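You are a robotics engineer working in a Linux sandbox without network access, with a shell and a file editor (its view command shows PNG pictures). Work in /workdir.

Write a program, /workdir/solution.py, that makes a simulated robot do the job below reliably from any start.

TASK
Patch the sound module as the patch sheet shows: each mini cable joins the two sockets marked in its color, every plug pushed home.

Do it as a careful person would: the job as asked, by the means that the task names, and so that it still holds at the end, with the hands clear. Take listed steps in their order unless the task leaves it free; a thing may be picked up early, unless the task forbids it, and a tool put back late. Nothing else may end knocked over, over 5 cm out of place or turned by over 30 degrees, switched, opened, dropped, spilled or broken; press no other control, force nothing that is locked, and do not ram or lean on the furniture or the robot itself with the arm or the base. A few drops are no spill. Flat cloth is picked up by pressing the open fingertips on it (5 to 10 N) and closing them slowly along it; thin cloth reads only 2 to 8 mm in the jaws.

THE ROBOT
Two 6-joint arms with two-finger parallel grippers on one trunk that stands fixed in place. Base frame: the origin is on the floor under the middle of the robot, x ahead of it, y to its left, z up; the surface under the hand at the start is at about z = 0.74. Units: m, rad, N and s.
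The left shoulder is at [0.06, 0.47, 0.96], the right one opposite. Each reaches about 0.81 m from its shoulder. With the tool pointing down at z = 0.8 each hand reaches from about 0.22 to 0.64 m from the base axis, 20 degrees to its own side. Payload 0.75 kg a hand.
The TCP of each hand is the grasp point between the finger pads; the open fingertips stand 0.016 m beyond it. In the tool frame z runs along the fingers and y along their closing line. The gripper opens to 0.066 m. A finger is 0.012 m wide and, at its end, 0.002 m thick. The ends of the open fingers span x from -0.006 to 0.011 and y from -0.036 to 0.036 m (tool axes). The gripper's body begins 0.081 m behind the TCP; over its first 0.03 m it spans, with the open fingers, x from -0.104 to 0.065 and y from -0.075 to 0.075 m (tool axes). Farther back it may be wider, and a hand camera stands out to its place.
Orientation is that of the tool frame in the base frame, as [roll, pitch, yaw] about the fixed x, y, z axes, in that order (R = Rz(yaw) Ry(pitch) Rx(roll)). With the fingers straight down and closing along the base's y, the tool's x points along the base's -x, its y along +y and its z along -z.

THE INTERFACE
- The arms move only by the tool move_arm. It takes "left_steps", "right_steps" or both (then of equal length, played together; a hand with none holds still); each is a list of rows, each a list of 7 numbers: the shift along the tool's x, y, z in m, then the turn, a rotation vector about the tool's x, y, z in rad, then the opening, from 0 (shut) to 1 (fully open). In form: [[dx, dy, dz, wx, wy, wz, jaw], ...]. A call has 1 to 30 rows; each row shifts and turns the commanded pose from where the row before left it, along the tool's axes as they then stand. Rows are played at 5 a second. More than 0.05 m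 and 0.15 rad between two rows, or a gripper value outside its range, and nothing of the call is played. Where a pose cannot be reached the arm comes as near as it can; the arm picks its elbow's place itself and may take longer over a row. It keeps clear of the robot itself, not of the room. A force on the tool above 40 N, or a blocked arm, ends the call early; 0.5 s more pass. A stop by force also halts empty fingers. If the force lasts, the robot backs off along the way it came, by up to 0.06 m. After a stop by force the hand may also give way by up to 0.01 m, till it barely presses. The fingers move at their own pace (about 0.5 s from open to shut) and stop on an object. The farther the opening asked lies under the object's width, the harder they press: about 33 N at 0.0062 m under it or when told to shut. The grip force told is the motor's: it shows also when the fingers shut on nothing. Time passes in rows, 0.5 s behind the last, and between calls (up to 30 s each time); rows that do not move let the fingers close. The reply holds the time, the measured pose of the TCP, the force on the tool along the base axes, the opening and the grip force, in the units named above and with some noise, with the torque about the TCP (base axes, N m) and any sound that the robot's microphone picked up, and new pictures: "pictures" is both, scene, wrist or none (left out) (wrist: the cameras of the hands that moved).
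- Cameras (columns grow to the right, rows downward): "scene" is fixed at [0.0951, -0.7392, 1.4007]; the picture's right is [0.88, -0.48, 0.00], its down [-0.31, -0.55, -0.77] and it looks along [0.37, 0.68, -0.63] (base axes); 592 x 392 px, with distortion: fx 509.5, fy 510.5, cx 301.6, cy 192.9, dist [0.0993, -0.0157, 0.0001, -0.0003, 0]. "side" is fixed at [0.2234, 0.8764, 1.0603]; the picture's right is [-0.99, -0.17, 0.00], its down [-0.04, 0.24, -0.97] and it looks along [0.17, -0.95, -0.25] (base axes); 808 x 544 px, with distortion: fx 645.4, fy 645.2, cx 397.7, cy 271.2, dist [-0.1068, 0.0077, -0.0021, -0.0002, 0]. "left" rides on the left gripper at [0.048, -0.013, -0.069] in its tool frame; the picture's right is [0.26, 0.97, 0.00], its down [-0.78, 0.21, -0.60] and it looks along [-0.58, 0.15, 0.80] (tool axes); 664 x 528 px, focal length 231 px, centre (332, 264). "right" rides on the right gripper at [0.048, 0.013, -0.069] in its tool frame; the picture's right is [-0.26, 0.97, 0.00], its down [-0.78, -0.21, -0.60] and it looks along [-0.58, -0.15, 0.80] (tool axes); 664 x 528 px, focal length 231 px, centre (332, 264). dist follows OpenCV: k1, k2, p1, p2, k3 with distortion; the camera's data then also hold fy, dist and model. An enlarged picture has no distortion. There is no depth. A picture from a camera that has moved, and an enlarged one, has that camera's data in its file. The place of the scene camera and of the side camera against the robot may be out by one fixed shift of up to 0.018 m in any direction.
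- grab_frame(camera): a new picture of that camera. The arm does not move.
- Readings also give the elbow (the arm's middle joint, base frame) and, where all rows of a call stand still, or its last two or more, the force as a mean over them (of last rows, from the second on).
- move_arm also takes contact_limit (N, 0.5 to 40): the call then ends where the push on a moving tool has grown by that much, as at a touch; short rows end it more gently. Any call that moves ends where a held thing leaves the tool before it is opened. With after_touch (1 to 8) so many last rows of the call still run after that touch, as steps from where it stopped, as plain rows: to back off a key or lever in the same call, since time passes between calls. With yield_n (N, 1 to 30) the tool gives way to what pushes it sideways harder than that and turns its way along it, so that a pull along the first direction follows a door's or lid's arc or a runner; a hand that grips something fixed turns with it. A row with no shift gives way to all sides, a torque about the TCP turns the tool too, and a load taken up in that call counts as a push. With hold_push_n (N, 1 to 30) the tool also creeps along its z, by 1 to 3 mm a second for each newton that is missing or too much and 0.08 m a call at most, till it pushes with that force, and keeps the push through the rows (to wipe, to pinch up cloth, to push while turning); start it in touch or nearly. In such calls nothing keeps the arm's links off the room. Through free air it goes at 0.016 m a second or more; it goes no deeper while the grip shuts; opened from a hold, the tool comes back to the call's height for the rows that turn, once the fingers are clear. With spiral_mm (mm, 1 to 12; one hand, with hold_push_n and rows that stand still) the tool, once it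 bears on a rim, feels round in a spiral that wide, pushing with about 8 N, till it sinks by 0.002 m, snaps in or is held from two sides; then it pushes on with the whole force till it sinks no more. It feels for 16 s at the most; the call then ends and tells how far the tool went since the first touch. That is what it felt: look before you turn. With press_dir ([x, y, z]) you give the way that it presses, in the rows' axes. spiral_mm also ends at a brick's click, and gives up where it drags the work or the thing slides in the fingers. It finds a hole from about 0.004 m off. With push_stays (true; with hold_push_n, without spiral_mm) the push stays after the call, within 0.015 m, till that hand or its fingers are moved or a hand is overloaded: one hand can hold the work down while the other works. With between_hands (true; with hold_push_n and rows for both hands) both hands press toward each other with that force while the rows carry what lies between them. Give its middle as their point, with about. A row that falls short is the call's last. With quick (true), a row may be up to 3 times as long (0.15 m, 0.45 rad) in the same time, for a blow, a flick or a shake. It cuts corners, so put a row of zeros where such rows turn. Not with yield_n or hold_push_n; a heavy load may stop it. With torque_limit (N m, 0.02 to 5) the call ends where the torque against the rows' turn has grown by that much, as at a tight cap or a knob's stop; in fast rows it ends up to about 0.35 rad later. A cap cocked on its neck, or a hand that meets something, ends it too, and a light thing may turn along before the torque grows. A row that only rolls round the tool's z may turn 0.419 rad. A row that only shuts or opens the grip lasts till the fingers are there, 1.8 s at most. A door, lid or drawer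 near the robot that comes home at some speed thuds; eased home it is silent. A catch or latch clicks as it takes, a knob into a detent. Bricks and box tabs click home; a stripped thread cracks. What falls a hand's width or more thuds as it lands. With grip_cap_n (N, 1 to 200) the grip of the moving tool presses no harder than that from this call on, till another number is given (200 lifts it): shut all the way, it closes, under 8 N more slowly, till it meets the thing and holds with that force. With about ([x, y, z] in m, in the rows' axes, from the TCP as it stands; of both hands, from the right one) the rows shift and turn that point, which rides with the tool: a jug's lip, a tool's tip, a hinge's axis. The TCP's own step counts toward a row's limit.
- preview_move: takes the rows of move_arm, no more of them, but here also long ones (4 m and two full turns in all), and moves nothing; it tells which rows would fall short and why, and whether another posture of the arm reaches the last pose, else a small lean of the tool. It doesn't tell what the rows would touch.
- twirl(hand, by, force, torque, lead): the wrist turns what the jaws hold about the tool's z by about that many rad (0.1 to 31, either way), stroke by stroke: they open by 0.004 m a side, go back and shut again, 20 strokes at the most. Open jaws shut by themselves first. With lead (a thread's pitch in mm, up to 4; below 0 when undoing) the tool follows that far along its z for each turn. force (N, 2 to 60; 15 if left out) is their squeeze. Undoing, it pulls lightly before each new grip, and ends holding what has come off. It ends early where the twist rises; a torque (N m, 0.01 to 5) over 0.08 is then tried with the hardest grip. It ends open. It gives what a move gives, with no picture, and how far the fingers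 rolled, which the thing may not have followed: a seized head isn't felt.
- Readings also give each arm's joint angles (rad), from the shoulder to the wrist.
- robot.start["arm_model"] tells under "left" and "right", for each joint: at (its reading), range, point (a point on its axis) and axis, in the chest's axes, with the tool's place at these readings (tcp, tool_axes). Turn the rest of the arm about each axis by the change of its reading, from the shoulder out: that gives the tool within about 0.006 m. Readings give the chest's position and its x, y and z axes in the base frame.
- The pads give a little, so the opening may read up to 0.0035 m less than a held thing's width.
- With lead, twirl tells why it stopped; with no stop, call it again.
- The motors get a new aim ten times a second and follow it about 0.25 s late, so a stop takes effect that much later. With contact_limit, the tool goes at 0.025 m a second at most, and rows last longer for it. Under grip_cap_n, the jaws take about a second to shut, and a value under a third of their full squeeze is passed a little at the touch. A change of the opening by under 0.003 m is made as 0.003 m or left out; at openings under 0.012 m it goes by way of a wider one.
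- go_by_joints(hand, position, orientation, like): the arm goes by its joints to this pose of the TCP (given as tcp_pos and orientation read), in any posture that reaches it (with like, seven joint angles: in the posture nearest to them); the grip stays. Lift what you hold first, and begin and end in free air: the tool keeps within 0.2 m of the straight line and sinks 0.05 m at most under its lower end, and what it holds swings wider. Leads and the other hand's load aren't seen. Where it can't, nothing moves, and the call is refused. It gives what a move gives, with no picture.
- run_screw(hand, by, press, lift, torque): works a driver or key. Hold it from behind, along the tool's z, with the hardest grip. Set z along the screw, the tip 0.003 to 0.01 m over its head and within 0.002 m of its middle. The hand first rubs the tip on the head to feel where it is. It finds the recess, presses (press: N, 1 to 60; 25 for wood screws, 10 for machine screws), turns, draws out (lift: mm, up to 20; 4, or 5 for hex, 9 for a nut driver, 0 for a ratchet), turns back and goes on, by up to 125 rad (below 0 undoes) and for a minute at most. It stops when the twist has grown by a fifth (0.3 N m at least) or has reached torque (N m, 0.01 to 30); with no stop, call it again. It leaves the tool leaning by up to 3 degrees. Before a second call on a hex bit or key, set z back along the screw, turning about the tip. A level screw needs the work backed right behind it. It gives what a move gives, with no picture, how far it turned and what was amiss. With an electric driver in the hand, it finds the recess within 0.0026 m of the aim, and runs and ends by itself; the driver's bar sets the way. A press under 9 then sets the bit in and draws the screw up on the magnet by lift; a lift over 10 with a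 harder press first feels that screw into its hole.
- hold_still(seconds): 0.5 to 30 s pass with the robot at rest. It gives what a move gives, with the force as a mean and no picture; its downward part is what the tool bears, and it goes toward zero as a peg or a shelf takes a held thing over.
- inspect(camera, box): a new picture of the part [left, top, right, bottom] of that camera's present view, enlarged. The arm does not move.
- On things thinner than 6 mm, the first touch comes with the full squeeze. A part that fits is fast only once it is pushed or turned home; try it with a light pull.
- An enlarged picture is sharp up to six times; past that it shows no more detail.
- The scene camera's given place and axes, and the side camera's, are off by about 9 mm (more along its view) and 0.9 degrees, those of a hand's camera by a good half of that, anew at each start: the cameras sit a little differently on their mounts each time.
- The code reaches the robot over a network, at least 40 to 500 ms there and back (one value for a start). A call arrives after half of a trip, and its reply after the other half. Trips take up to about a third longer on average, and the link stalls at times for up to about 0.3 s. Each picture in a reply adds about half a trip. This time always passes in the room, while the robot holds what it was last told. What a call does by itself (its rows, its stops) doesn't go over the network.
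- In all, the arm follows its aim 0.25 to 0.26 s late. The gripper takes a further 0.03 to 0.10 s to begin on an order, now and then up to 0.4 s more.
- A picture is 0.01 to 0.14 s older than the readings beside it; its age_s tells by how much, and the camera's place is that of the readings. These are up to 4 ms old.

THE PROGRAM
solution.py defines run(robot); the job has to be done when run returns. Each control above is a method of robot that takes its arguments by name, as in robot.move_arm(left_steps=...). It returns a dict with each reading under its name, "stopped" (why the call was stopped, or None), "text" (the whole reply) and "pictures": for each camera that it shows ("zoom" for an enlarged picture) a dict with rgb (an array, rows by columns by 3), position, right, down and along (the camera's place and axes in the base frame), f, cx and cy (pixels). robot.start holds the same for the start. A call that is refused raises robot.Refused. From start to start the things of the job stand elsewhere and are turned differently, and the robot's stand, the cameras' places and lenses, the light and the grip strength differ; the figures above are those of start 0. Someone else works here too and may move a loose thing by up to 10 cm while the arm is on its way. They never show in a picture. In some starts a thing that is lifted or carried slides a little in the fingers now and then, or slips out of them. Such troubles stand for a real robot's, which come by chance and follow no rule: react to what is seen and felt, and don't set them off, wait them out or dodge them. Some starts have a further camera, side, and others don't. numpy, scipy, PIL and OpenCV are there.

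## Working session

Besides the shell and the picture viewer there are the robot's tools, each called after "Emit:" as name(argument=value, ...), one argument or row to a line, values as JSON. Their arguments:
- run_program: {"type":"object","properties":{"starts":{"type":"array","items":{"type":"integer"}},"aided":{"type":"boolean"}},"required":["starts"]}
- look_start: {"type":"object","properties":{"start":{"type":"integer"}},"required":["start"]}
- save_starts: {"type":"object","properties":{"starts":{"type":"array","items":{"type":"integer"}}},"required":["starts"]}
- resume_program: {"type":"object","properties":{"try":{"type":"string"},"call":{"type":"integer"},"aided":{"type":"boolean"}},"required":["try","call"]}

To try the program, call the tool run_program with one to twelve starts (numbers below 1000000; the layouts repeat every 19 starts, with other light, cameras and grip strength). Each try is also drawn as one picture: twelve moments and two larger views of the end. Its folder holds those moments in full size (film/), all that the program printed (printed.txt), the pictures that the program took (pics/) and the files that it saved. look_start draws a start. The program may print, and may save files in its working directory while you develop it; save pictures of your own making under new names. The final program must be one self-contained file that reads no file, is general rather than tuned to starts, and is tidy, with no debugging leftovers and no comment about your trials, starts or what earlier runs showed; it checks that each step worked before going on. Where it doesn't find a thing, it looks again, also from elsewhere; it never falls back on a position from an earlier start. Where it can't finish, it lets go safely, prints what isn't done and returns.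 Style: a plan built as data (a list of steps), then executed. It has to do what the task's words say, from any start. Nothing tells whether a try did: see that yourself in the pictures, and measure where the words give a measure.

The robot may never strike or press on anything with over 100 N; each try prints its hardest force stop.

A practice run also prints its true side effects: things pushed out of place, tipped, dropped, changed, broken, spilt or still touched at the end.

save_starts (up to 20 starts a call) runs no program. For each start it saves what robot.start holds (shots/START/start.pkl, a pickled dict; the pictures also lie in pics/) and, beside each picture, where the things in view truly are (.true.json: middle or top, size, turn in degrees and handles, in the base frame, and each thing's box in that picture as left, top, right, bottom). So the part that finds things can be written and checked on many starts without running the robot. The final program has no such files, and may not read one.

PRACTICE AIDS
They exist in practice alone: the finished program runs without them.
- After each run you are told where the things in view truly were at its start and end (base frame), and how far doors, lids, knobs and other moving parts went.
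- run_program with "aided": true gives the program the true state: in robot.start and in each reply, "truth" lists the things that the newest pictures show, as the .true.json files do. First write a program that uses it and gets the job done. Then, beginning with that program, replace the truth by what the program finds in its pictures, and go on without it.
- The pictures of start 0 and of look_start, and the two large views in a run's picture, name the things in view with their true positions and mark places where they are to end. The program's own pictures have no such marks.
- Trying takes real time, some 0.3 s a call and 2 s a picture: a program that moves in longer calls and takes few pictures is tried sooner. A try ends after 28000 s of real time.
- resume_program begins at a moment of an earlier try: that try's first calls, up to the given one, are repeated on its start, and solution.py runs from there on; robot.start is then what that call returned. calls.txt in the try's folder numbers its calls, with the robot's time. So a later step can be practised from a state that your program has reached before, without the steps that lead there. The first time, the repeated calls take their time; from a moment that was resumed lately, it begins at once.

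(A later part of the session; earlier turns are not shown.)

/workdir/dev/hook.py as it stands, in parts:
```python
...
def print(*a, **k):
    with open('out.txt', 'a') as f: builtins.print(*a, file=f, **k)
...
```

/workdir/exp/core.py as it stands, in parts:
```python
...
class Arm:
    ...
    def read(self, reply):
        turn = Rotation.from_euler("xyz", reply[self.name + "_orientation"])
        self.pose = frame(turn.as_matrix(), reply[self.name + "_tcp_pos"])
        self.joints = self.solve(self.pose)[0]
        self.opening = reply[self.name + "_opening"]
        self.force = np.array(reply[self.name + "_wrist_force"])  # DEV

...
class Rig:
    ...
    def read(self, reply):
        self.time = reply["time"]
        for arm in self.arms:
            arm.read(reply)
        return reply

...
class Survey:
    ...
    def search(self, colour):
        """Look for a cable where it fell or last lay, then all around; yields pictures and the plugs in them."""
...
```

View /workdir/v/a.png

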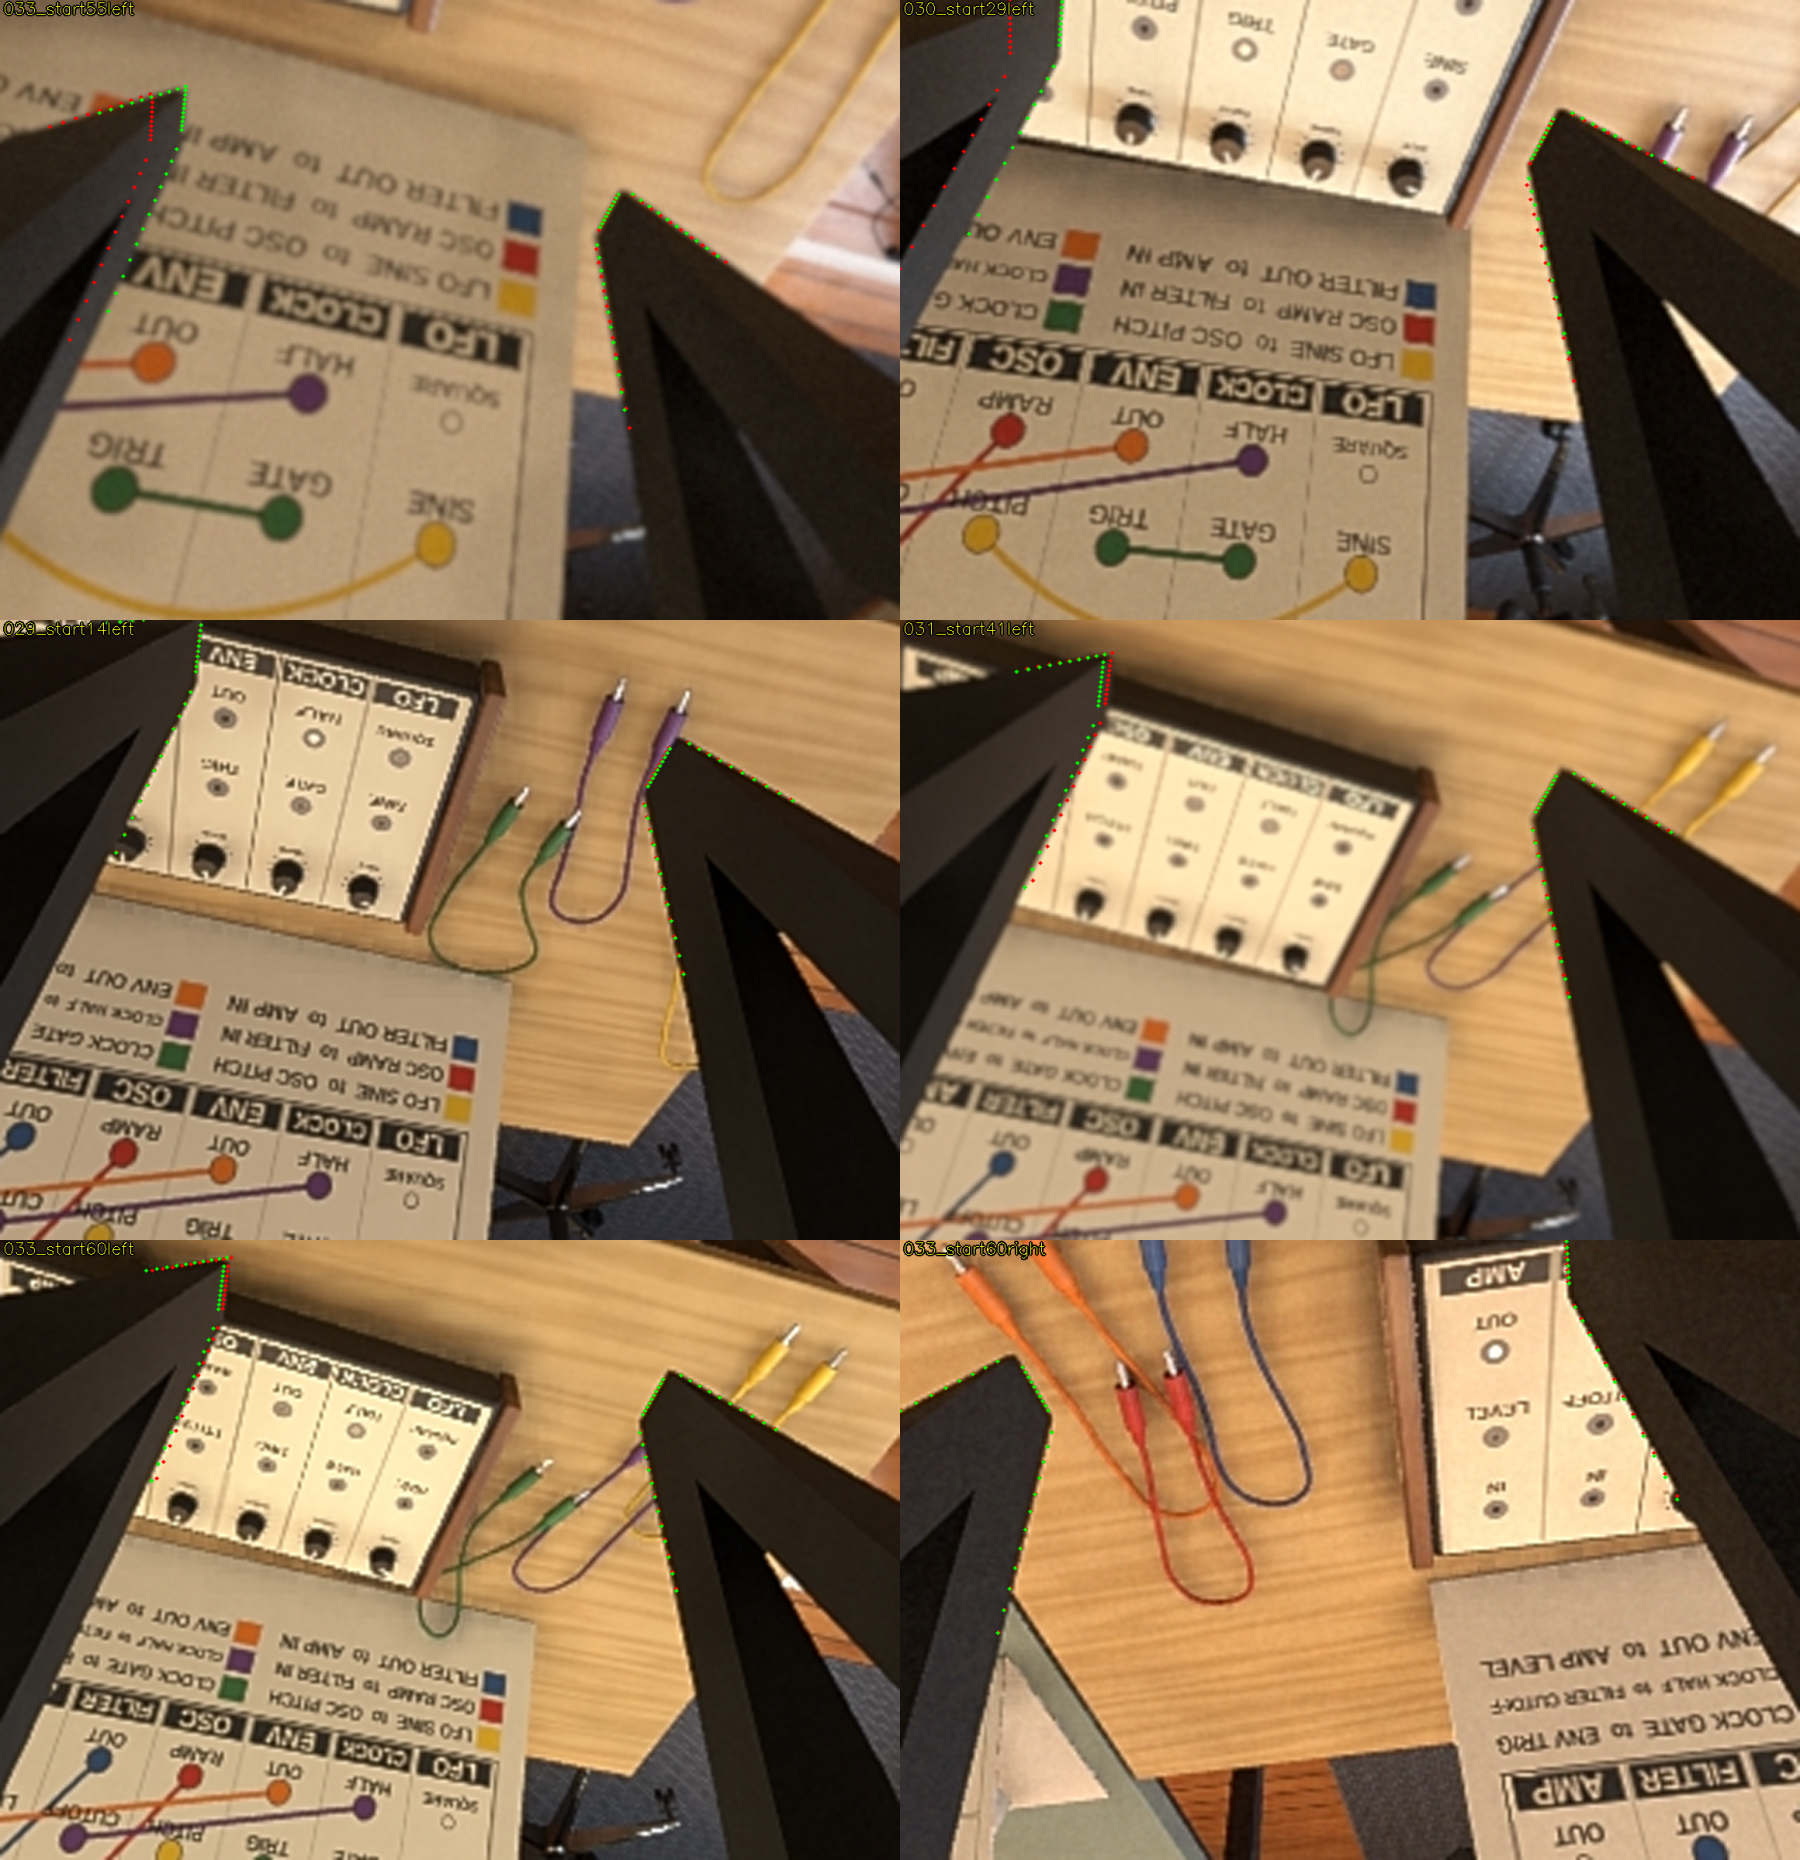

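```bash
cd /workdir; python3 - <<'E'
import glob,re
for f in sorted(glob.glob('runs/029*/out.txt')+glob.glob('runs/03*/out.txt')):
    L=open(f).read().split('\n')
    for i,l in enumerate(L):
        if re.match(r'\s+drive 3\d False',l):
            nxt=[x.strip()[:60] for x in L[i+1:i+3]]
            m=re.search(r'rim ([\d.\-]+)',L[i+1])
            hv=[x for x in L[:i] if '] push_home' in x][-1].split(']')[1]
            print(f[5:-8],hv,l.split()[1],L[i+1].split()[1] if m else '',m and m[1], '|', ' '.join(L[i+2].split())[:40])
E
```

```text
029_start12  push_home ('left', (1, 0), 48) 30  None | pin [ 0.9 -0. -9.6] [ 1.6 -2.1] 68 0.66 
029_start13  push_home ('left', (1, 1), 48) 30  None | pin [ 2.7 -4.3 -15.3] [ 5.3 -7.5] 90 0.6
029_start14  push_home ('left', (1, 1), 48) 30  None | pin [ 2.8 -7.6 -8.4] [ 8.2 -18.6] 204 0.
029_start15  push_home ('right', (1, 2), 48) 30  None | pin [ 8.9 3. -12.6] [18.3 6. ] 104 0.62 
029_start17  push_home ('left', (1, 1), 48) 30  None | pin [ 0.9 -2. -12. ] [ 0.5 -1.5] 154 0.6
029_start21  push_home ('left', (1, 1), 48) 30  None | pin [ 5. -10.8 -12.3] [ 9. -16.7] 154 0.
029_start23  push_home ('left', (0, 3), 48) 30  None | pin [ 2.1 -0.8 -12.5] [-0.2 -1.6] 220 0.
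029_start23  push_home ('right', (2, 5), 48) 30  None | [776 t=945 cpu=72 w=20:59:25] recover bl
030_start26  push_home ('left', (1, 1), 48) 30 1.01 10.4 | [123 t=179 cpu=24 w=22:44:25] take_stand
030_start27  push_home ('left', (1, 1), 48) 30 0.98 10.4 | [94 t=150 cpu=21 w=22:40:07] take_standi
030_start27  push_home ('left', (0, 3), 48) 30 0.96 9.8 | [172 t=267 cpu=30 w=22:54:19] take_stand
030_start31  push_home ('left', (1, 1), 48) 30 1.05 12.8 | standing 1.03 [ -1.7 0.3 -12.5] [-2.8 -0
031_start42  push_home ('left', (0, 3), 48) 30 0.93 10.4 | [262 t=375 cpu=43 w=00:04:12] take_stand
031_start42  push_home ('right', (1, 4), 48) 30 0.87 12.0 | [395 t=549 cpu=62 w=00:34:21] take_stand
031_start42  push_home ('right', (1, 4), 48) 34 0.83 12.1 | [405 t=559 cpu=63 w=00:36:29] take_stand
031_start42  push_home ('left', (0, 4), 48) 30 0.77 12.6 | [514 t=699 cpu=77 w=00:53:23] take_stand
031_start43  push_home ('right', (1, 2), 52) 30 1.11 9.4 | [67 t=106 cpu=20 w=23:29:50] take_standi
031_start43  push_home ('right', (1, 2), 52) 34 0.95 12.5 | [78 t=116 cpu=21 w=23:31:07] take_standi
031_start43  push_home ('left', (0, 2), 48) 30 0.85 11.3 | [610 t=840 cpu=86 w=01:05:15] take_stand
031_start43  push_home ('left', (0, 2), 48) 34 0.76 11.4 | [618 t=848 cpu=87 w=01:06:33] take_stand
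031_start43  push_home ('left', (0, 2), 48) 37 0.72 11.8 | orange: the orange plug did not go home
031_start43  push_home ('left', (0, 2), 48) 30 0.78 11.6 | [638 t=872 cpu=89 w=01:09:40] take_stand
031_start43  push_home ('left', (0, 2), 48) 34 0.63 3.9 | orange: the orange plug has left its soc
032_start1008  push_home ('left', (1, 0), 48) 34 0.9 13.9 | standing 0.91 [ -0.9 -0. -13.7] [-1.7 -0
033_start48  push_home ('left', (0, 1), 48) 30 0.9 11.4 | [633 t=966 cpu=84 w=04:49:15] take_stand
033_start48  push_home ('left', (0, 1), 48) 34 0.88 11.3 | [641 t=975 cpu=85 w=04:50:07] take_stand
033_start48  push_home ('left', (0, 1), 48) 37 0.87 11.4 | [649 t=984 cpu=86 w=04:50:54] take_stand
033_start49  push_home ('left', (0, 3), 48) 30 0.94 9.7 | [456 t=704 cpu=58 w=04:24:49] take_stand
033_start50  push_home ('right', (2, 4), 48) 30 0.84 11.2 | [755 t=1056 cpu=96 w=04:47:19] take_stan
033_start52  push_home ('right', (1, 5), 48) 30 0.77 8.4 | [519 t=686 cpu=68 w=04:26:05] take_stand
033_start52  push_home ('right', (1, 5), 48) 34 0.76 11.7 | [529 t=694 cpu=69 w=04:28:42] take_stand
033_start52  push_home ('right', (1, 5), 48) 37 0.79 11.5 | [537 t=702 cpu=70 w=04:30:55] take_stand
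033_start53  push_home ('left', (0, 3), 48) 30 0.85 10.6 | [263 t=343 cpu=39 w=03:48:12] take_stand
033_start53  push_home ('left', (0, 3), 48) 34 0.87 11.3 | [271 t=351 cpu=40 w=03:49:08] take_stand
033_start53  push_home ('left', (0, 3), 48) 37 0.91 11.5 | [279 t=359 cpu=41 w=03:50:03] take_stand
033_start53  push_home ('left', (0, 3), 48) 30 0.88 11.6 | [300 t=381 cpu=43 w=03:52:17] take_stand
033_start53  push_home ('left', (0, 3), 48) 34 0.84 11.7 | [308 t=389 cpu=44 w=03:53:26] take_stand
033_start53  push_home ('left', (0, 3), 48) 37 0.85 11.7 | [316 t=397 cpu=45 w=03:54:35] take_stand
033_start54  push_home ('left', (0, 2), 48) 30 0.82 10.6 | [603 t=760 cpu=84 w=04:40:04] take_stand
033_start54  push_home ('left', (0, 2), 48) 34 0.62 0.8 | unsure 0.51 0.0117
033_start54  push_home ('left', (0, 2), 48) 37 0.73 8.0 | [619 t=776 cpu=87 w=04:44:16] take_stand
033_start56  push_home ('right', (1, 4), 48) 30 0.83 12.9 | [337 t=466 cpu=48 w=03:58:06] take_stand
033_start56  push_home ('left', (0, 4), 48) 30 0.75 9.1 | [526 t=680 cpu=74 w=04:42:09] take_stand
033_start56  push_home ('left', (0, 4), 48) 34 0.77 9.1 | [534 t=689 cpu=76 w=04:44:12] take_stand
033_start56  push_home ('left', (0, 4), 48) 37 0.77 10.0 | [544 t=700 cpu=77 w=04:46:36] take_stand
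033_start56  push_home ('left', (0, 4), 48) 30 0.81 12.1 | [566 t=723 cpu=81 w=04:49:50] take_stand
033_start56  push_home ('left', (0, 4), 48) 34 0.8 11.2 | [577 t=733 cpu=82 w=04:51:02] take_stand
033_start56  push_home ('left', (0, 4), 48) 37 0.84 12.1 | [588 t=744 cpu=84 w=04:52:18] take_stand
033_start56  push_home ('left', (0, 4), 48) 30 0.81 11.9 | [615 t=770 cpu=88 w=04:55:02] take_stand
033_start56  push_home ('left', (0, 4), 48) 34 0.81 11.5 | [623 t=779 cpu=89 w=04:56:02] take_stand
033_start56  push_home ('left', (0, 4), 48) 37 0.81 11.1 | [633 t=788 cpu=90 w=04:57:09] take_stand
033_start56  push_home ('left', (0, 4), 48) 30 0.82 11.1 | [654 t=809 cpu=92 w=05:00:02] take_stand
033_start56  push_home ('left', (0, 4), 48) 34 0.78 11.6 | [662 t=816 cpu=93 w=05:01:04] take_stand
033_start56  push_home ('left', (0, 4), 48) 37 0.78 11.6 | [674 t=827 cpu=94 w=05:02:42] take_stand
033_start56  push_home ('left', (0, 4), 48) 30 0.82 11.6 | [697 t=850 cpu=96 w=05:05:01] take_stand
033_start56  push_home ('left', (0, 4), 48) 34 0.81 11.6 | [705 t=858 cpu=97 w=05:05:58] take_stand
033_start56  push_home ('left', (0, 4), 48) 37 0.81 11.3 | [713 t=866 cpu=97 w=05:06:55] take_stand
033_start56  push_home ('left', (0, 4), 48) 30 0.8 11.1 | [734 t=887 cpu=99 w=05:09:11] take_stand
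033_start56  push_home ('left', (0, 4), 48) 34 0.78 11.4 | [746 t=898 cpu=101 w=05:10:59] take_stan
033_start56  push_home ('left', (0, 4), 48) 37 0.76 11.4 | [756 t=907 cpu=102 w=05:13:30] take_stan
033_start56  push_home ('left', (0, 4), 48) 30 0.83 11.4 | [781 t=931 cpu=104 w=05:17:52] take_stan
033_start56  push_home ('left', (0, 4), 48) 34 0.76 11.2 | [793 t=941 cpu=105 w=05:20:07] take_stan
033_start56  push_home ('left', (0, 4), 48) 37 0.73 11.1 | [803 t=951 cpu=106 w=05:22:39] take_stan
033_start56  push_home ('left', (0, 4), 48) 30 0.83 11.7 | [826 t=973 cpu=109 w=05:26:24] take_stan
033_start56  push_home ('left', (0, 4), 48) 34 0.8 11.8 | [834 t=981 cpu=109 w=05:27:53] take_stan
033_start56  push_home ('left', (0, 4), 48) 37 0.83 11.3 | [842 t=989 cpu=110 w=05:29:30] take_stan
033_start56  push_home ('left', (0, 4), 48) 30 0.9 11.7 | [865 t=1012 cpu=112 w=05:33:35] take_sta
033_start56  push_home ('left', (0, 4), 48) 34 0.82 11.4 | [873 t=1020 cpu=113 w=05:34:52] take_sta
033_start56  push_home ('left', (0, 4), 48) 37 0.84 11.5 | [883 t=1029 cpu=114 w=05:36:52] take_sta
033_start56  push_home ('left', (0, 4), 48) 30 0.85 11.1 | [906 t=1051 cpu=116 w=05:40:21] take_sta
033_start56  push_home ('left', (0, 4), 48) 34 0.81 11.3 | [914 t=1058 cpu=116 w=05:41:31] take_sta
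033_start56  push_home ('left', (0, 4), 48) 37 0.82 11.4 | [922 t=1066 cpu=117 w=05:42:58] take_sta
033_start56  push_home ('left', (0, 4), 48) 30 0.85 11.4 | [945 t=1088 cpu=119 w=05:46:05] take_sta
033_start56  push_home ('left', (0, 4), 48) 34 0.79 11.3 | [957 t=1098 cpu=120 w=05:47:50] take_sta
033_start56  push_home ('left', (0, 4), 48) 37 0.8 11.1 | [967 t=1108 cpu=121 w=05:49:47] take_sta
033_start58  push_home ('left', (0, 4), 48) 30 0.67 14.2 | standing 0.68 [ -2.7 0.2 -14.3] [-6.4 0.
```

```bash
cd /workdir; grep -h HEARD runs/03*/out.txt | sed 's/HEARD [0-9]* //' | sort | uniq -c; python3 - <<'E'
import glob,re,collections
c=collections.Counter()
for f in sorted(glob.glob('runs/029*/out.txt')+glob.glob('runs/03*/out.txt')):
    L=open(f).read().split('\n')
    for i,l in enumerate(L):
        if 'HEARD' in l and 'snap' in l:
            nxt=[x for x in L[i+1:i+5] if not re.search('SHORT|STOPPED|HEARD',x)][0]
            c[' '.join(nxt.split()[:3])]+=1
print(c)
E
grep -h "standing" runs/03[13]*/out.txt | grep -v take_ | awk '{print int($2*10)}' | sort -n | uniq -c
```

```text
      1    heard: pop
    312    heard: snap
     10    heard: thud
      5    heard: thud, thud
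      1    heard: thud, thud, thud
Counter({'drive 30 True': 346, 'drive 34 True': 14, 'drive 37 True': 2, 'drive 12 True': 2, 'peck [ 7.6': 1})
      2 0
      1 2
      6 3
      2 4
      5 5
     13 6
     60 7
    180 8
    299 9
    306 10
    202 11
     75 12
     14 13
```

```bash
cd /workdir; awk '/push_home \(.left., \(0, 3\)/{f=1} f{print; n++} n>95{exit}' runs/033_start53/out.txt | cut -c1-170 | grep -v -E "regrip|shut|aim"; cat exp/lg.sh
```

```text
[260 t=339 cpu=39 w=03:47:36] push_home ('left', (0, 3), 48)
   drive 30 False [-0.2  0.4 -8.7] [-2.5  2.7  2.6]
   standing 0.85 [  0.9  -0.1 -10.6] [1.6 0.6] rim 10.6 held [ -0.8   0.7 -15. ] [-2.5  2.7  2.6]
[263 t=343 cpu=39 w=03:48:12] take_standing ('left', (0, 3), 48)
   standing 1.04 [ -1.    0.7 -10.4] [-1.6  2.2] rim 10.5 held [ -0.3   1.8 -10.8] [ 1.  -3.6 -3.3]
   drive 34 False [-0.6  0.4 -3.3] [ 3.3 -4.2  3.5]
   standing 0.87 [ -0.4   0.6 -10.9] [ 0.6 -0.1] rim 11.3 held [ -0.2  -0.4 -16. ] [ 3.3 -4.2  3.5]
[271 t=351 cpu=40 w=03:49:08] take_standing ('left', (0, 3), 48)
   standing 0.98 [ -0.5   0.8 -11.4] [-0.9  2.2] rim 11.5 held [ 0.3 -0.6 -9.9] [ 2.6 -4.3 -3.5]
   drive 37 False [-1.1  0.8 -3. ] [ 3.5 -2.9  0.7]
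   standing 0.91 [  0.6   0.  -11.2] [ 1.9 -1.8] rim 11.5 held [  1.6  -0.7 -15.6] [ 3.5 -2.9  0.7]
[279 t=359 cpu=41 w=03:50:03] take_standing ('left', (0, 3), 48)
   standing 0.95 [ -0.5   0.6 -11.7] [-2.3  2. ] rim 11.5 held [-0.5  1.2 -9.7] [ 2.3 -4.6 -3.8]
   pulled [ 2.4 -4.4 -4.6]
   standing 0.91 [ -1.8   0.9 -10.6] [-4.4  0.5] rim 10.7 held [  0.1   0.5 -10.4] [ 2.4 -4.4 -4.6]
red: the red plug did not go home
[288 t=368 cpu=41 w=03:51:06] recover red
[290 t=370 cpu=42 w=03:51:13] hover ('left', (0, 3), 48)
   hover 1.38 [-1.22  0.6   1.84  1.46  0.61 -2.11]
   panel [ 2.9  1.2 -6.3] 331 0.82
[292 t=372 cpu=42 w=03:51:18] push_home ('left', (0, 3), 48)
[292 t=372 cpu=42 w=03:51:18] take_standing ('left', (0, 3), 48)
   standing 1.04 [ -0.8   0.5 -10.3] [ 1.2 -0.9] rim 11.0 held [ -0.3   2.  -10.1] [ 0.1 -0.7  2. ]
   drive 30 False [-0.4  0.8 -2.9] [ 1.6 -3.6  1.6]
   standing 0.88 [ -0.8  -1.3 -11.3] [-0.7 -4.4] rim 11.6 held [  0.   -0.6 -12.9] [ 1.6 -3.6  1.6]
[300 t=381 cpu=43 w=03:52:17] take_standing ('left', (0, 3), 48)
   standing 1.0 [ -0.5   0.5 -10.8] [ 2.2 -0.1] rim 11.6 held [-0.6  1.4 -9.2] [ 2.3 -4.  -3.2]
   drive 34 False [-0.2  0.7 -2.5] [-1.7 -2.8  3.2]
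   standing 0.84 [ -1.7   0.8 -11.2] [-1.6  0. ] rim 11.7 held [ -0.9  -0.9 -17.3] [-1.7 -2.8  3.2]
[308 t=389 cpu=44 w=03:53:26] take_standing ('left', (0, 3), 48)
   standing 1.0 [ -0.1   0.3 -11.1] [ 2.5 -0.2] rim 11.8 held [ 0.1 -0.  -8.5] [ 1.4 -3.4 -3.2]
   drive 37 False [ 0.4  1.2 -1.9] [ 1.1 -3.6  4. ]
   standing 0.85 [ -0.7   0.4 -11.8] [-2.2 -0.5] rim 11.7 held [ -2.1  -1.3 -16.3] [ 1.1 -3.6  4. ]
[316 t=397 cpu=45 w=03:54:35] take_standing ('left', (0, 3), 48)
   standing 1.0 [  0.1   0.3 -11.2] [ 2.2 -0.1] rim 11.7 held [-2.   0.1 -8.4] [ 2.  -4.1 -3.6]
   pulled [-1.7  3.   2.7]
   standing 0.94 [-0.6  0.1 -0.4] [-1.7  0.6] rim 0.3 held [ 2.5 -1.4 -1. ] [-1.7  3.   2.7]
red: the red plug has left its socket
[324 t=404 cpu=45 w=03:55:27] recover red
   grip 1.04 gain 0.37 back 30.3 depth 10.4 [52.5 -1. ]
[329 t=410 cpu=46 w=03:56:04] hover ('left', (0, 3), 48)
   hover 1.82 [-1.22  0.6   1.91  1.74  0.61 -2.31]
   panel [ 2.   1.5 -6.7] 318 0.84
[332 t=415 cpu=46 w=03:57:00] enter ('left', (0, 3), 48)
   grip 1.01 gain 0.06 back 30.2 depth 10.4 [52.8 -1.7]
   pin [ 1.3  1.6 30. ] [-0.5 -0.2] 221 0.78 [-2.1  3.9  2. ] 2
   grip 0.95 gain 0.08 back 31.2 depth 11.2 [59.4 -4.6]
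   pin [-2.  -3.1  9.3] [ 0.1 -0.4] 223 0.72 [-0.9  3.3  2.1] 3
   crossing 0
    try -0.3 [0. 0. 0.] 1.5
   grip 0.93 gain 0.05 back 31.3 depth 11.1 [59.7 -3.6]
   pin [-1.8 -1.   8.7] [-2.9  1. ] 223 0.72 [-1.5  3.6  2.2] 4
   grip 0.98 gain 0.09 back 31.5 depth 8.7 [50.2 -1.3]
   pin [ 3.  -4.2 12.2] [ 0.3 -0.7] 223 0.72 [-1.4  2.5  2.1] 5
   grip 0.94 gain 0.15 back 32.3 depth 10.1 [45.7  0.4]
   pin [ 1.6 -4.7 11.5] [ 0.9 -0.8] 219 0.7 [-0.7  1.3  2.4] 6
   grip 0.94 gain 0.09 back 31.7 depth 10.8 [47.9 -0.3]
   pin [ 0.6 -2.8  9.7] [ 0.9 -1.1] 224 0.72 [-1.1  0.5  1.2] 7
   standing 0.95 [-2.3  0.9 -3.2] [-5.2  3.7] rim 3.0 held [ 0.5 -0.8 -3. ] [-2.2  2.1  4.7]
   drive 5 False [ 0.   0.6 -5. ] [-0.3 -0.8  3. ]
   standing 0.94 [-2.2  0.8 -7.8] [-5.2  2.6] rim 7.7 held [ 0.3 -0.2 -7.7] [-0.3 -0.8  3. ]
[348 t=430 cpu=49 w=03:59:13] push_home ('left', (0, 3), 48)
   HEARD 349 heard: snap
   drive 30 True [ 0.2  0.2 -6.3] [-4.3  4.5  1.6]
   standing 0.89 [ -0.9   0.7 -14.4] [-2.6  1.6] rim 14.2 held [  0.    0.2 -15.8] [-4.3  4.5  1.6]
[353 t=436 cpu=49 w=03:59:50] pick purple
      option left 0.4 0.0 0
      option left 0.3 0.0 0
   pick [0.35, inf, 0.34, inf] left [0.293 0.349 0.741] 85.0 0.024499999999999997
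   flanks 0.0 0.0
   over [ -2.5   2.2 -38.2] [0.2935 0.3512 0.7434] [-0.98  0.18 -0.01] [0.4 0.2 3.1]
   over [-2.9  1.9  0. ] [0.2944 0.3526 0.7426] [-0.98  0.19  0.  ] [-2.6  1.2  1.7]
   touch 11.0 short 3.8 0.756 [-11.6   6.4  19. ]
   neighbour 0.0151
   touch 8.4 short 1.9 0.7561 [-7.4  3.5  9.6]
   resting [0. 0. 0.] 180 0.7 [ 0.2  0.6 -0.7 -0.1  0.7  0. ] 0.05
#!/bin/bash
cut -c1-${W:-130} /workdir/runs/$1/out.txt | sed -E 's/ cpu=[0-9]+ w=[0-9:]+//; s/ +/ /g' | grep -v -E "^ (${X:-zzz}|option|aim|feel)" 
```

```bash
cd /workdir; ls runs/033_start56 runs/033_start56/film 2>/dev/null | head -30; df -h . | tail -1; awk '/push_home \(.left., \(0, 4\)/{f=1} f{print; n++} n>70{exit}' runs/033_start56/out.txt | cut -c1-170 | grep -v -E "regrip|shut|aim"; cat exp/t10.py
```

```text
runs/033_start56:
calls.txt
film.png
log.pkl
out.txt
printed.txt
solution.py
start.pkl
/dev/vda        252G  2.5G   79G   4% /
[523 t=676 cpu=74 w=04:40:57] push_home ('left', (0, 4), 48)
   drive 30 False [ 0.6  0.6 -5.5] [-3.6 10.7  7.3]
   standing 0.75 [ 3.  -1.4 -9.6] [ 4.8 -1. ] rim 9.1 held [  0.5   0.1 -12.2] [-3.6 10.7  7.3]
[526 t=680 cpu=74 w=04:42:09] take_standing ('left', (0, 4), 48)
   standing 1.03 [ -0.9  -0.  -11. ] [-2.8 -0.7] rim 10.9 held [-6.4 -4.6 -5.3] [ 3.4 -8.2 -3. ]
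   drive 34 False [-0.8 -0.2 -3.2] [-2.5  8.6  7.2]
   standing 0.77 [ 1.4  0.  -9.1] [ 2.4 -0.2] rim 9.1 held [  0.7   1.4 -15.6] [-2.5  8.6  7.2]
[534 t=689 cpu=76 w=04:44:12] take_standing ('left', (0, 4), 48)
   standing 1.08 [ -1.    0.5 -11.2] [-2.9  1.2] rim 11.1 held [ 1.7  0.7 -8. ] [ 3.5 -8.  -3. ]
   drive 37 False [-0.8 -0.2 -3.7] [-5.4  9.1  9.5]
   standing 0.77 [  2.2  -0.5 -10.1] [ 3.4 -0.9] rim 10.0 held [  2.    0.4 -16.8] [-5.4  9.1  9.5]
[544 t=700 cpu=77 w=04:46:36] take_standing ('left', (0, 4), 48)
   standing 1.07 [ -0.7   0.5 -11.3] [-1.5  0.6] rim 11.4 held [ 2.4  2.5 -7.8] [ 2.  -7.3 -2.5]
   STOPPED 550 stopped in row 6 (left hand): the arm was blocked; the commanded pose is now the measured one
   pulled [-0.9  0.   1.6]
   standing 0.8 [-0.9  0.7 -9.3] [-0.5  0.5] rim 9.6 held [  0.5   0.5 -10.6] [-0.9  0.   1.6]
blue: the blue plug did not go home
[553 t=708 cpu=78 w=04:48:17] recover blue
[555 t=711 cpu=79 w=04:48:38] hover ('left', (0, 4), 48)
   hover 3.88 [-1.2   1.17  0.66  0.85  0.93 -1.34]
   panel [ 1.6 -7.4  0.1] 285 0.75
[557 t=713 cpu=79 w=04:48:44] push_home ('left', (0, 4), 48)
[557 t=713 cpu=79 w=04:48:44] take_standing ('left', (0, 4), 48)
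   standing 1.2 [-1.1  0.1 -9.6] [-2.6 -0. ] rim 9.6 held [  0.   -0.  -10.4] [-2.8  9.9  1.4]
   SHORT 563 n: row 3 (row 3: joint 2 at its end (1 is at the shoulder); short by 0.023 m and 0.035 rad)
   drive 30 False [-0.6  0.1 -4.5] [ 3.9 -9.6  3. ]
   standing 0.81 [ -4.7  -0.4 -11.4] [-5.6 -1.5] rim 12.1 held [  0.9   0.2 -15.3] [ 3.9 -9.6  3. ]
[566 t=723 cpu=81 w=04:49:50] take_standing ('left', (0, 4), 48)
   standing 1.04 [ -1.4   0.4 -10.7] [-0.8 -0.1] rim 11.1 held [ -2.2   4.4 -14.5] [ 4.6 -9.4 -2.5]
   SHORT 574 n: row 3 (row 3: joint 2 at its end (1 is at the shoulder); short by 0.029 m and 0.052 rad)
   drive 34 False [ 0.   0.3 -3.3] [ 2.2 -6.9  3.6]
   standing 0.8 [ -0.6  -0.4 -11.1] [-0.4 -1.8] rim 11.2 held [ -0.3  -1.4 -14.9] [ 2.2 -6.9  3.6]
[577 t=733 cpu=82 w=04:51:02] take_standing ('left', (0, 4), 48)
   standing 1.06 [ -1.    0.  -11.2] [-1.1 -0.7] rim 11.4 held [ -0.9   3.9 -13.8] [  3.7 -10.8  -3.1]
   SHORT 585 n: row 3 (row 3: joint 2 at its end (1 is at the shoulder); short by 0.032 m and 0.052 rad)
   drive 37 False [-0.2  0.7 -5.8] [  4.  -10.5   0.9]
   standing 0.84 [ -2.   -0.4 -11.5] [-1.  -2.4] rim 12.1 held [ -0.2  -1.7 -13.3] [  4.  -10.5   0.9]
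[588 t=744 cpu=84 w=04:52:18] take_standing ('left', (0, 4), 48)
   standing 1.06 [ -1.    0.2 -11.1] [-1.1 -0.8] rim 11.4 held [ -3.1   4.2 -12.3] [ 3.9 -9.8 -0.9]
   STOPPED 600 stopped in row 6 (left hand): the arm was blocked; the commanded pose is now the measured one
   pulled [ 2.1 -5.   2.6]
   standing 0.99 [-1.9 -0.  -6.9] [-3.   0.4] rim 7.1 held [-0.7 -1.9 -6.4] [ 2.1 -5.   2.6]
blue: the blue plug did not go home
[603 t=757 cpu=86 w=04:53:39] recover blue
[605 t=759 cpu=86 w=04:53:48] hover ('left', (0, 4), 48)
   hover 3.88 [-1.17  1.06  0.89  0.87  0.71 -1.28]
   panel [ 0.8 -7.4 -0.4] 260 0.72
[607 t=761 cpu=87 w=04:53:52] push_home ('left', (0, 4), 48)
[607 t=761 cpu=87 w=04:53:52] take_standing ('left', (0, 4), 48)
   standing 1.23 [-1.   0.6 -6.7] [-1.6 -1.6] rim 7.0 held [  0.8   0.2 -12.4] [-2.3  8.4  2.3]
from dv import *
ims=[]
for arg in sys.argv[2:]:
    run,ns=arg.split(':'); S=shots(run)
    for k in ns.split(','):
        n,e,f=next(x for x in S if x[0]>=int(k))
        im=cv2.imread(f); text(im,f"{run[-2:]} {n} {e['kw']['camera']}",24,.9); ims.append(im)
k=int(sys.argv[1]); mont(ims,k,1860//k)
```

```bash
cd /workdir; python3 -c "
import cv2
im=cv2.imread('runs/033_start56/film.png'); print(im.shape)
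h,w=im.shape[:2]
cv2.imwrite('v/a.png',cv2.resize(im[int(h*0.55):],None,fx=1.3,fy=1.3,interpolation=cv2.INTER_CUBIC))"; ls runs/033_start5*/ | head -40; grep -n -E "crossing|sweep|enter|pin \[" runs/033_start56/out.txt | tail -12 | cut -c1-150
```

```text
(1000, 1280, 3)
runs/033_start50/:
calls.txt
film.png
log.pkl
out.txt
printed.txt
solution.py
start.pkl

runs/033_start51/:
calls.txt
film.png
log.pkl
out.txt
printed.txt
solution.py
start.pkl

runs/033_start52/:
calls.txt
film.png
log.pkl
out.txt
printed.txt
solution.py
start.pkl

runs/033_start53/:
calls.txt
film.png
log.pkl
out.txt
printed.txt
solution.py
start.pkl

runs/033_start54/:
calls.txt
film.png
log.pkl
476:   pin [ 1.7 -5.1 12.6] [ 2.3 -1.1] 104 0.5 [3.6 7.  2. ] 3
478:   pin [-7.5 -2.3  6.9] [-3.2  0.3] 109 0.55 [-2.4 18.2  1.5] 4
480:   pin [ 0.8 -3.5 11.1] [ 5.  -1.4] 106 0.52 [ 6.6 -5.8 -1.7] 5
481:   crossing 0
485:   pin [-1.1 -2.4 10. ] [ 4.7 -1. ] 99 0.52 [-0.4  6.2 -3.5] 6
488:   pin [ 1.7 -4.1 13.5] [ 4.5 -1.5] 108 0.52 [ 5.6 -4.2 -1.7] 7
491:   pin [-0.8 -3.  12.7] [ 3.6 -1.1] 105 0.53 [ 0.1  3.8 -1.7] 8
494:   pin [ 0.5 -3.7 14.8] [ 3.1 -0.8] 111 0.52 [ 3.7  0.3 -2.4] 9
497:   pin [ 0.6 -3.3 15.6] [ 2.1 -0.1] 116 0.55 [ 4.3 -5.1 -2.5] 9
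500:   pin [ 1.2 -3.6 16.2] [ 2.5 -0.4] 112 0.55 [ 2.9 -2.3 -1.7] 9
506:   pin [ 1.7 -3.6  9.4] [2.8 0.1] 110 0.55 [-0.7 11.3  1.3] 9
509:   pin [ 1.6 -3.  11.3] [2.5 0.7] 104 0.53 [-1.1  7.4  1. ] 9
```

View /workdir/v/a.png

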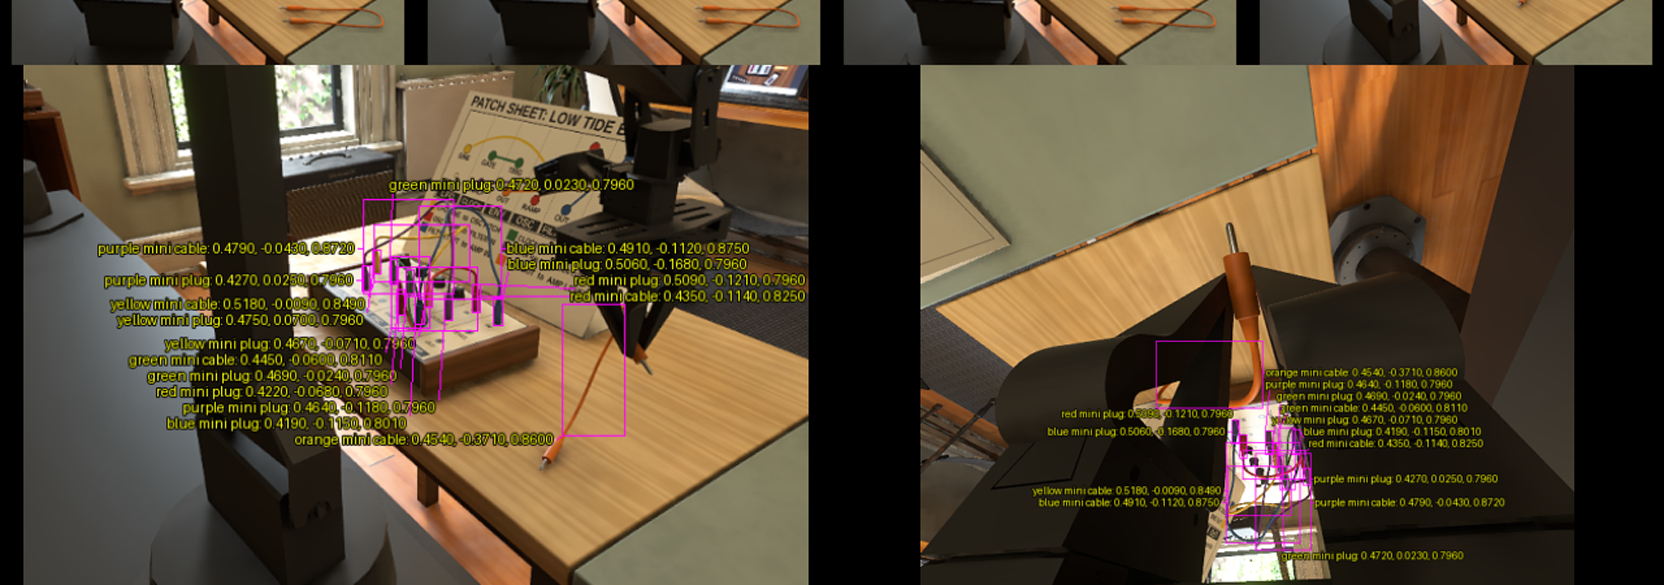

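```bash
cd /workdir; python3 - <<'E'
import re,glob
for f in sorted(glob.glob('runs/033*/out.txt')):
    L=open(f).read().split('\n'); cur=None; rows=[]
    for l in L:
        m=re.search(r"\] enter \('(\w)\w+', \((\d), (\d)\)",l)
        if m: cur=[f"{m[1]}{m[2]}{m[3]}:"]; rows.append(cur)
        elif cur is not None:
            if 'crossing' in l and int(l.split()[1]): cur.append('x'+l.split()[1])
            if 'sweep' in l: cur.append('S')
            if re.match(r'\s+try',l): cur.append('.')
            if re.match(r'\s+drive 3\d',l): cur.append('!' if 'True' in l else 'F')
            if 'pulled' in l: cur.append('P')
    print(f[9:-8],' '.join(''.join(r) for r in rows)[:330])
E
grep -h order runs/033*/out.txt
```

```text
start48 r12:.! l11:.! l10:.! r13:.! r24:.! l03:.! l01:x17.FFFP l01:x249S.! r14:.! r25:.!
start49 r12:.! l11:.! l10:.. r13:.! l10:.! r24:.! l03:.F! l01:.! r14:.! l04:.! r25:.!
start50 l11:.! r12:.! l10:.! r13:.! r25:..! l04:... r24:......F! l03:.!
start51 l11:.! r12:.! l10:.! r13:.! r24:.! l03:.! l01:.! r14:.! r25:.! l04:.! r15:.! l02:.!
start52 l11:.! r12:.! l10:.! r13:.! r24:.! l03:.! l01:.! r14:.! l04:.! r25:.! r15:.FFFP! l02:.!
start53 l11:.! r12:.! l10:.! r13:.! r24:.! l03:.FFFPFFFP l03:.! l01:.! r14:.! r25:.! l04:.! r15:.! l02:.!
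start54 l11:.! r12:.! l10:..! r13:.! r24:.! l03:.! r14:.! l01:..! r25:.! l04:.! r15:x8.! l02:.FFFP l02:x18.!
start55 l11:.! r12:.! l10:.! r13:.! r24:.! l03:.!
start56 l11:.! r12:.! l10:.! r13:.! r24:.! l03:.! l01:.! r14:.F! r25:.! l04:....... l04:..FFFPFFFPFFFPFFFPFFFPFFFPFFFPFFFPFFFPFFFPFFFP
start57 l11:.! r12:.! l10:.! r13:.! r24:.! l03:.! l01:..! r14:.! r25:.! l04:.! r15:.! l02:.!
start58 l11:.! r12:.! r13:..! l10:.! l01:x111Sx14.! r14:.! r25:.! l04:......F r24:x13.! l03:x118Sx106Sx113.! l02:.! r15:x2.!
start60 l11:.! r12:.! l10:.! r13:.! r24:.! l03:.! l01:x2.! r14:.! r25:.! l04:....! r15:..! l02:.!
   order ('green', 'yellow', 'red', 'purple', 'blue', 'orange')
   order ('green', 'yellow', 'red', 'purple', 'blue', 'orange')
   order ('green', 'yellow', 'blue', 'red', 'purple', 'orange')
   order ('green', 'yellow', 'red', 'purple', 'blue', 'orange')
   order ('green', 'yellow', 'red', 'purple', 'blue', 'orange')
   order ('green', 'yellow', 'red', 'purple', 'blue', 'orange')
   order ('green', 'yellow', 'red', 'purple', 'blue', 'orange')
   order ('green', 'yellow', 'red', 'purple', 'blue', 'orange')
   order ('green', 'yellow', 'red', 'purple', 'blue', 'orange')
   order ('green', 'yellow', 'red', 'purple', 'blue', 'orange')
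   order ('green', 'yellow', 'purple', 'blue', 'red', 'orange')
   order ('green', 'yellow', 'red', 'purple', 'blue', 'orange')
```

```bash
cd /workdir; python3 -c "
import cv2,numpy as np
ims=[]
for s in (48,51,52,53,54,57,58,60):
    im=cv2.imread(f'runs/033_start{s}/film.png'); a=im[600:1000,20:620].copy(); cv2.putText(a,str(s),(5,25),0,0.9,(0,255,0),2); ims.append(cv2.resize(a,None,fx=1.5,fy=1.5,interpolation=cv2.INTER_CUBIC))
cv2.imwrite('v/a.png',np.vstack([np.hstack(ims[i:i+2]) for i in range(0,6,2)]))"
```

```text
(no output)
```

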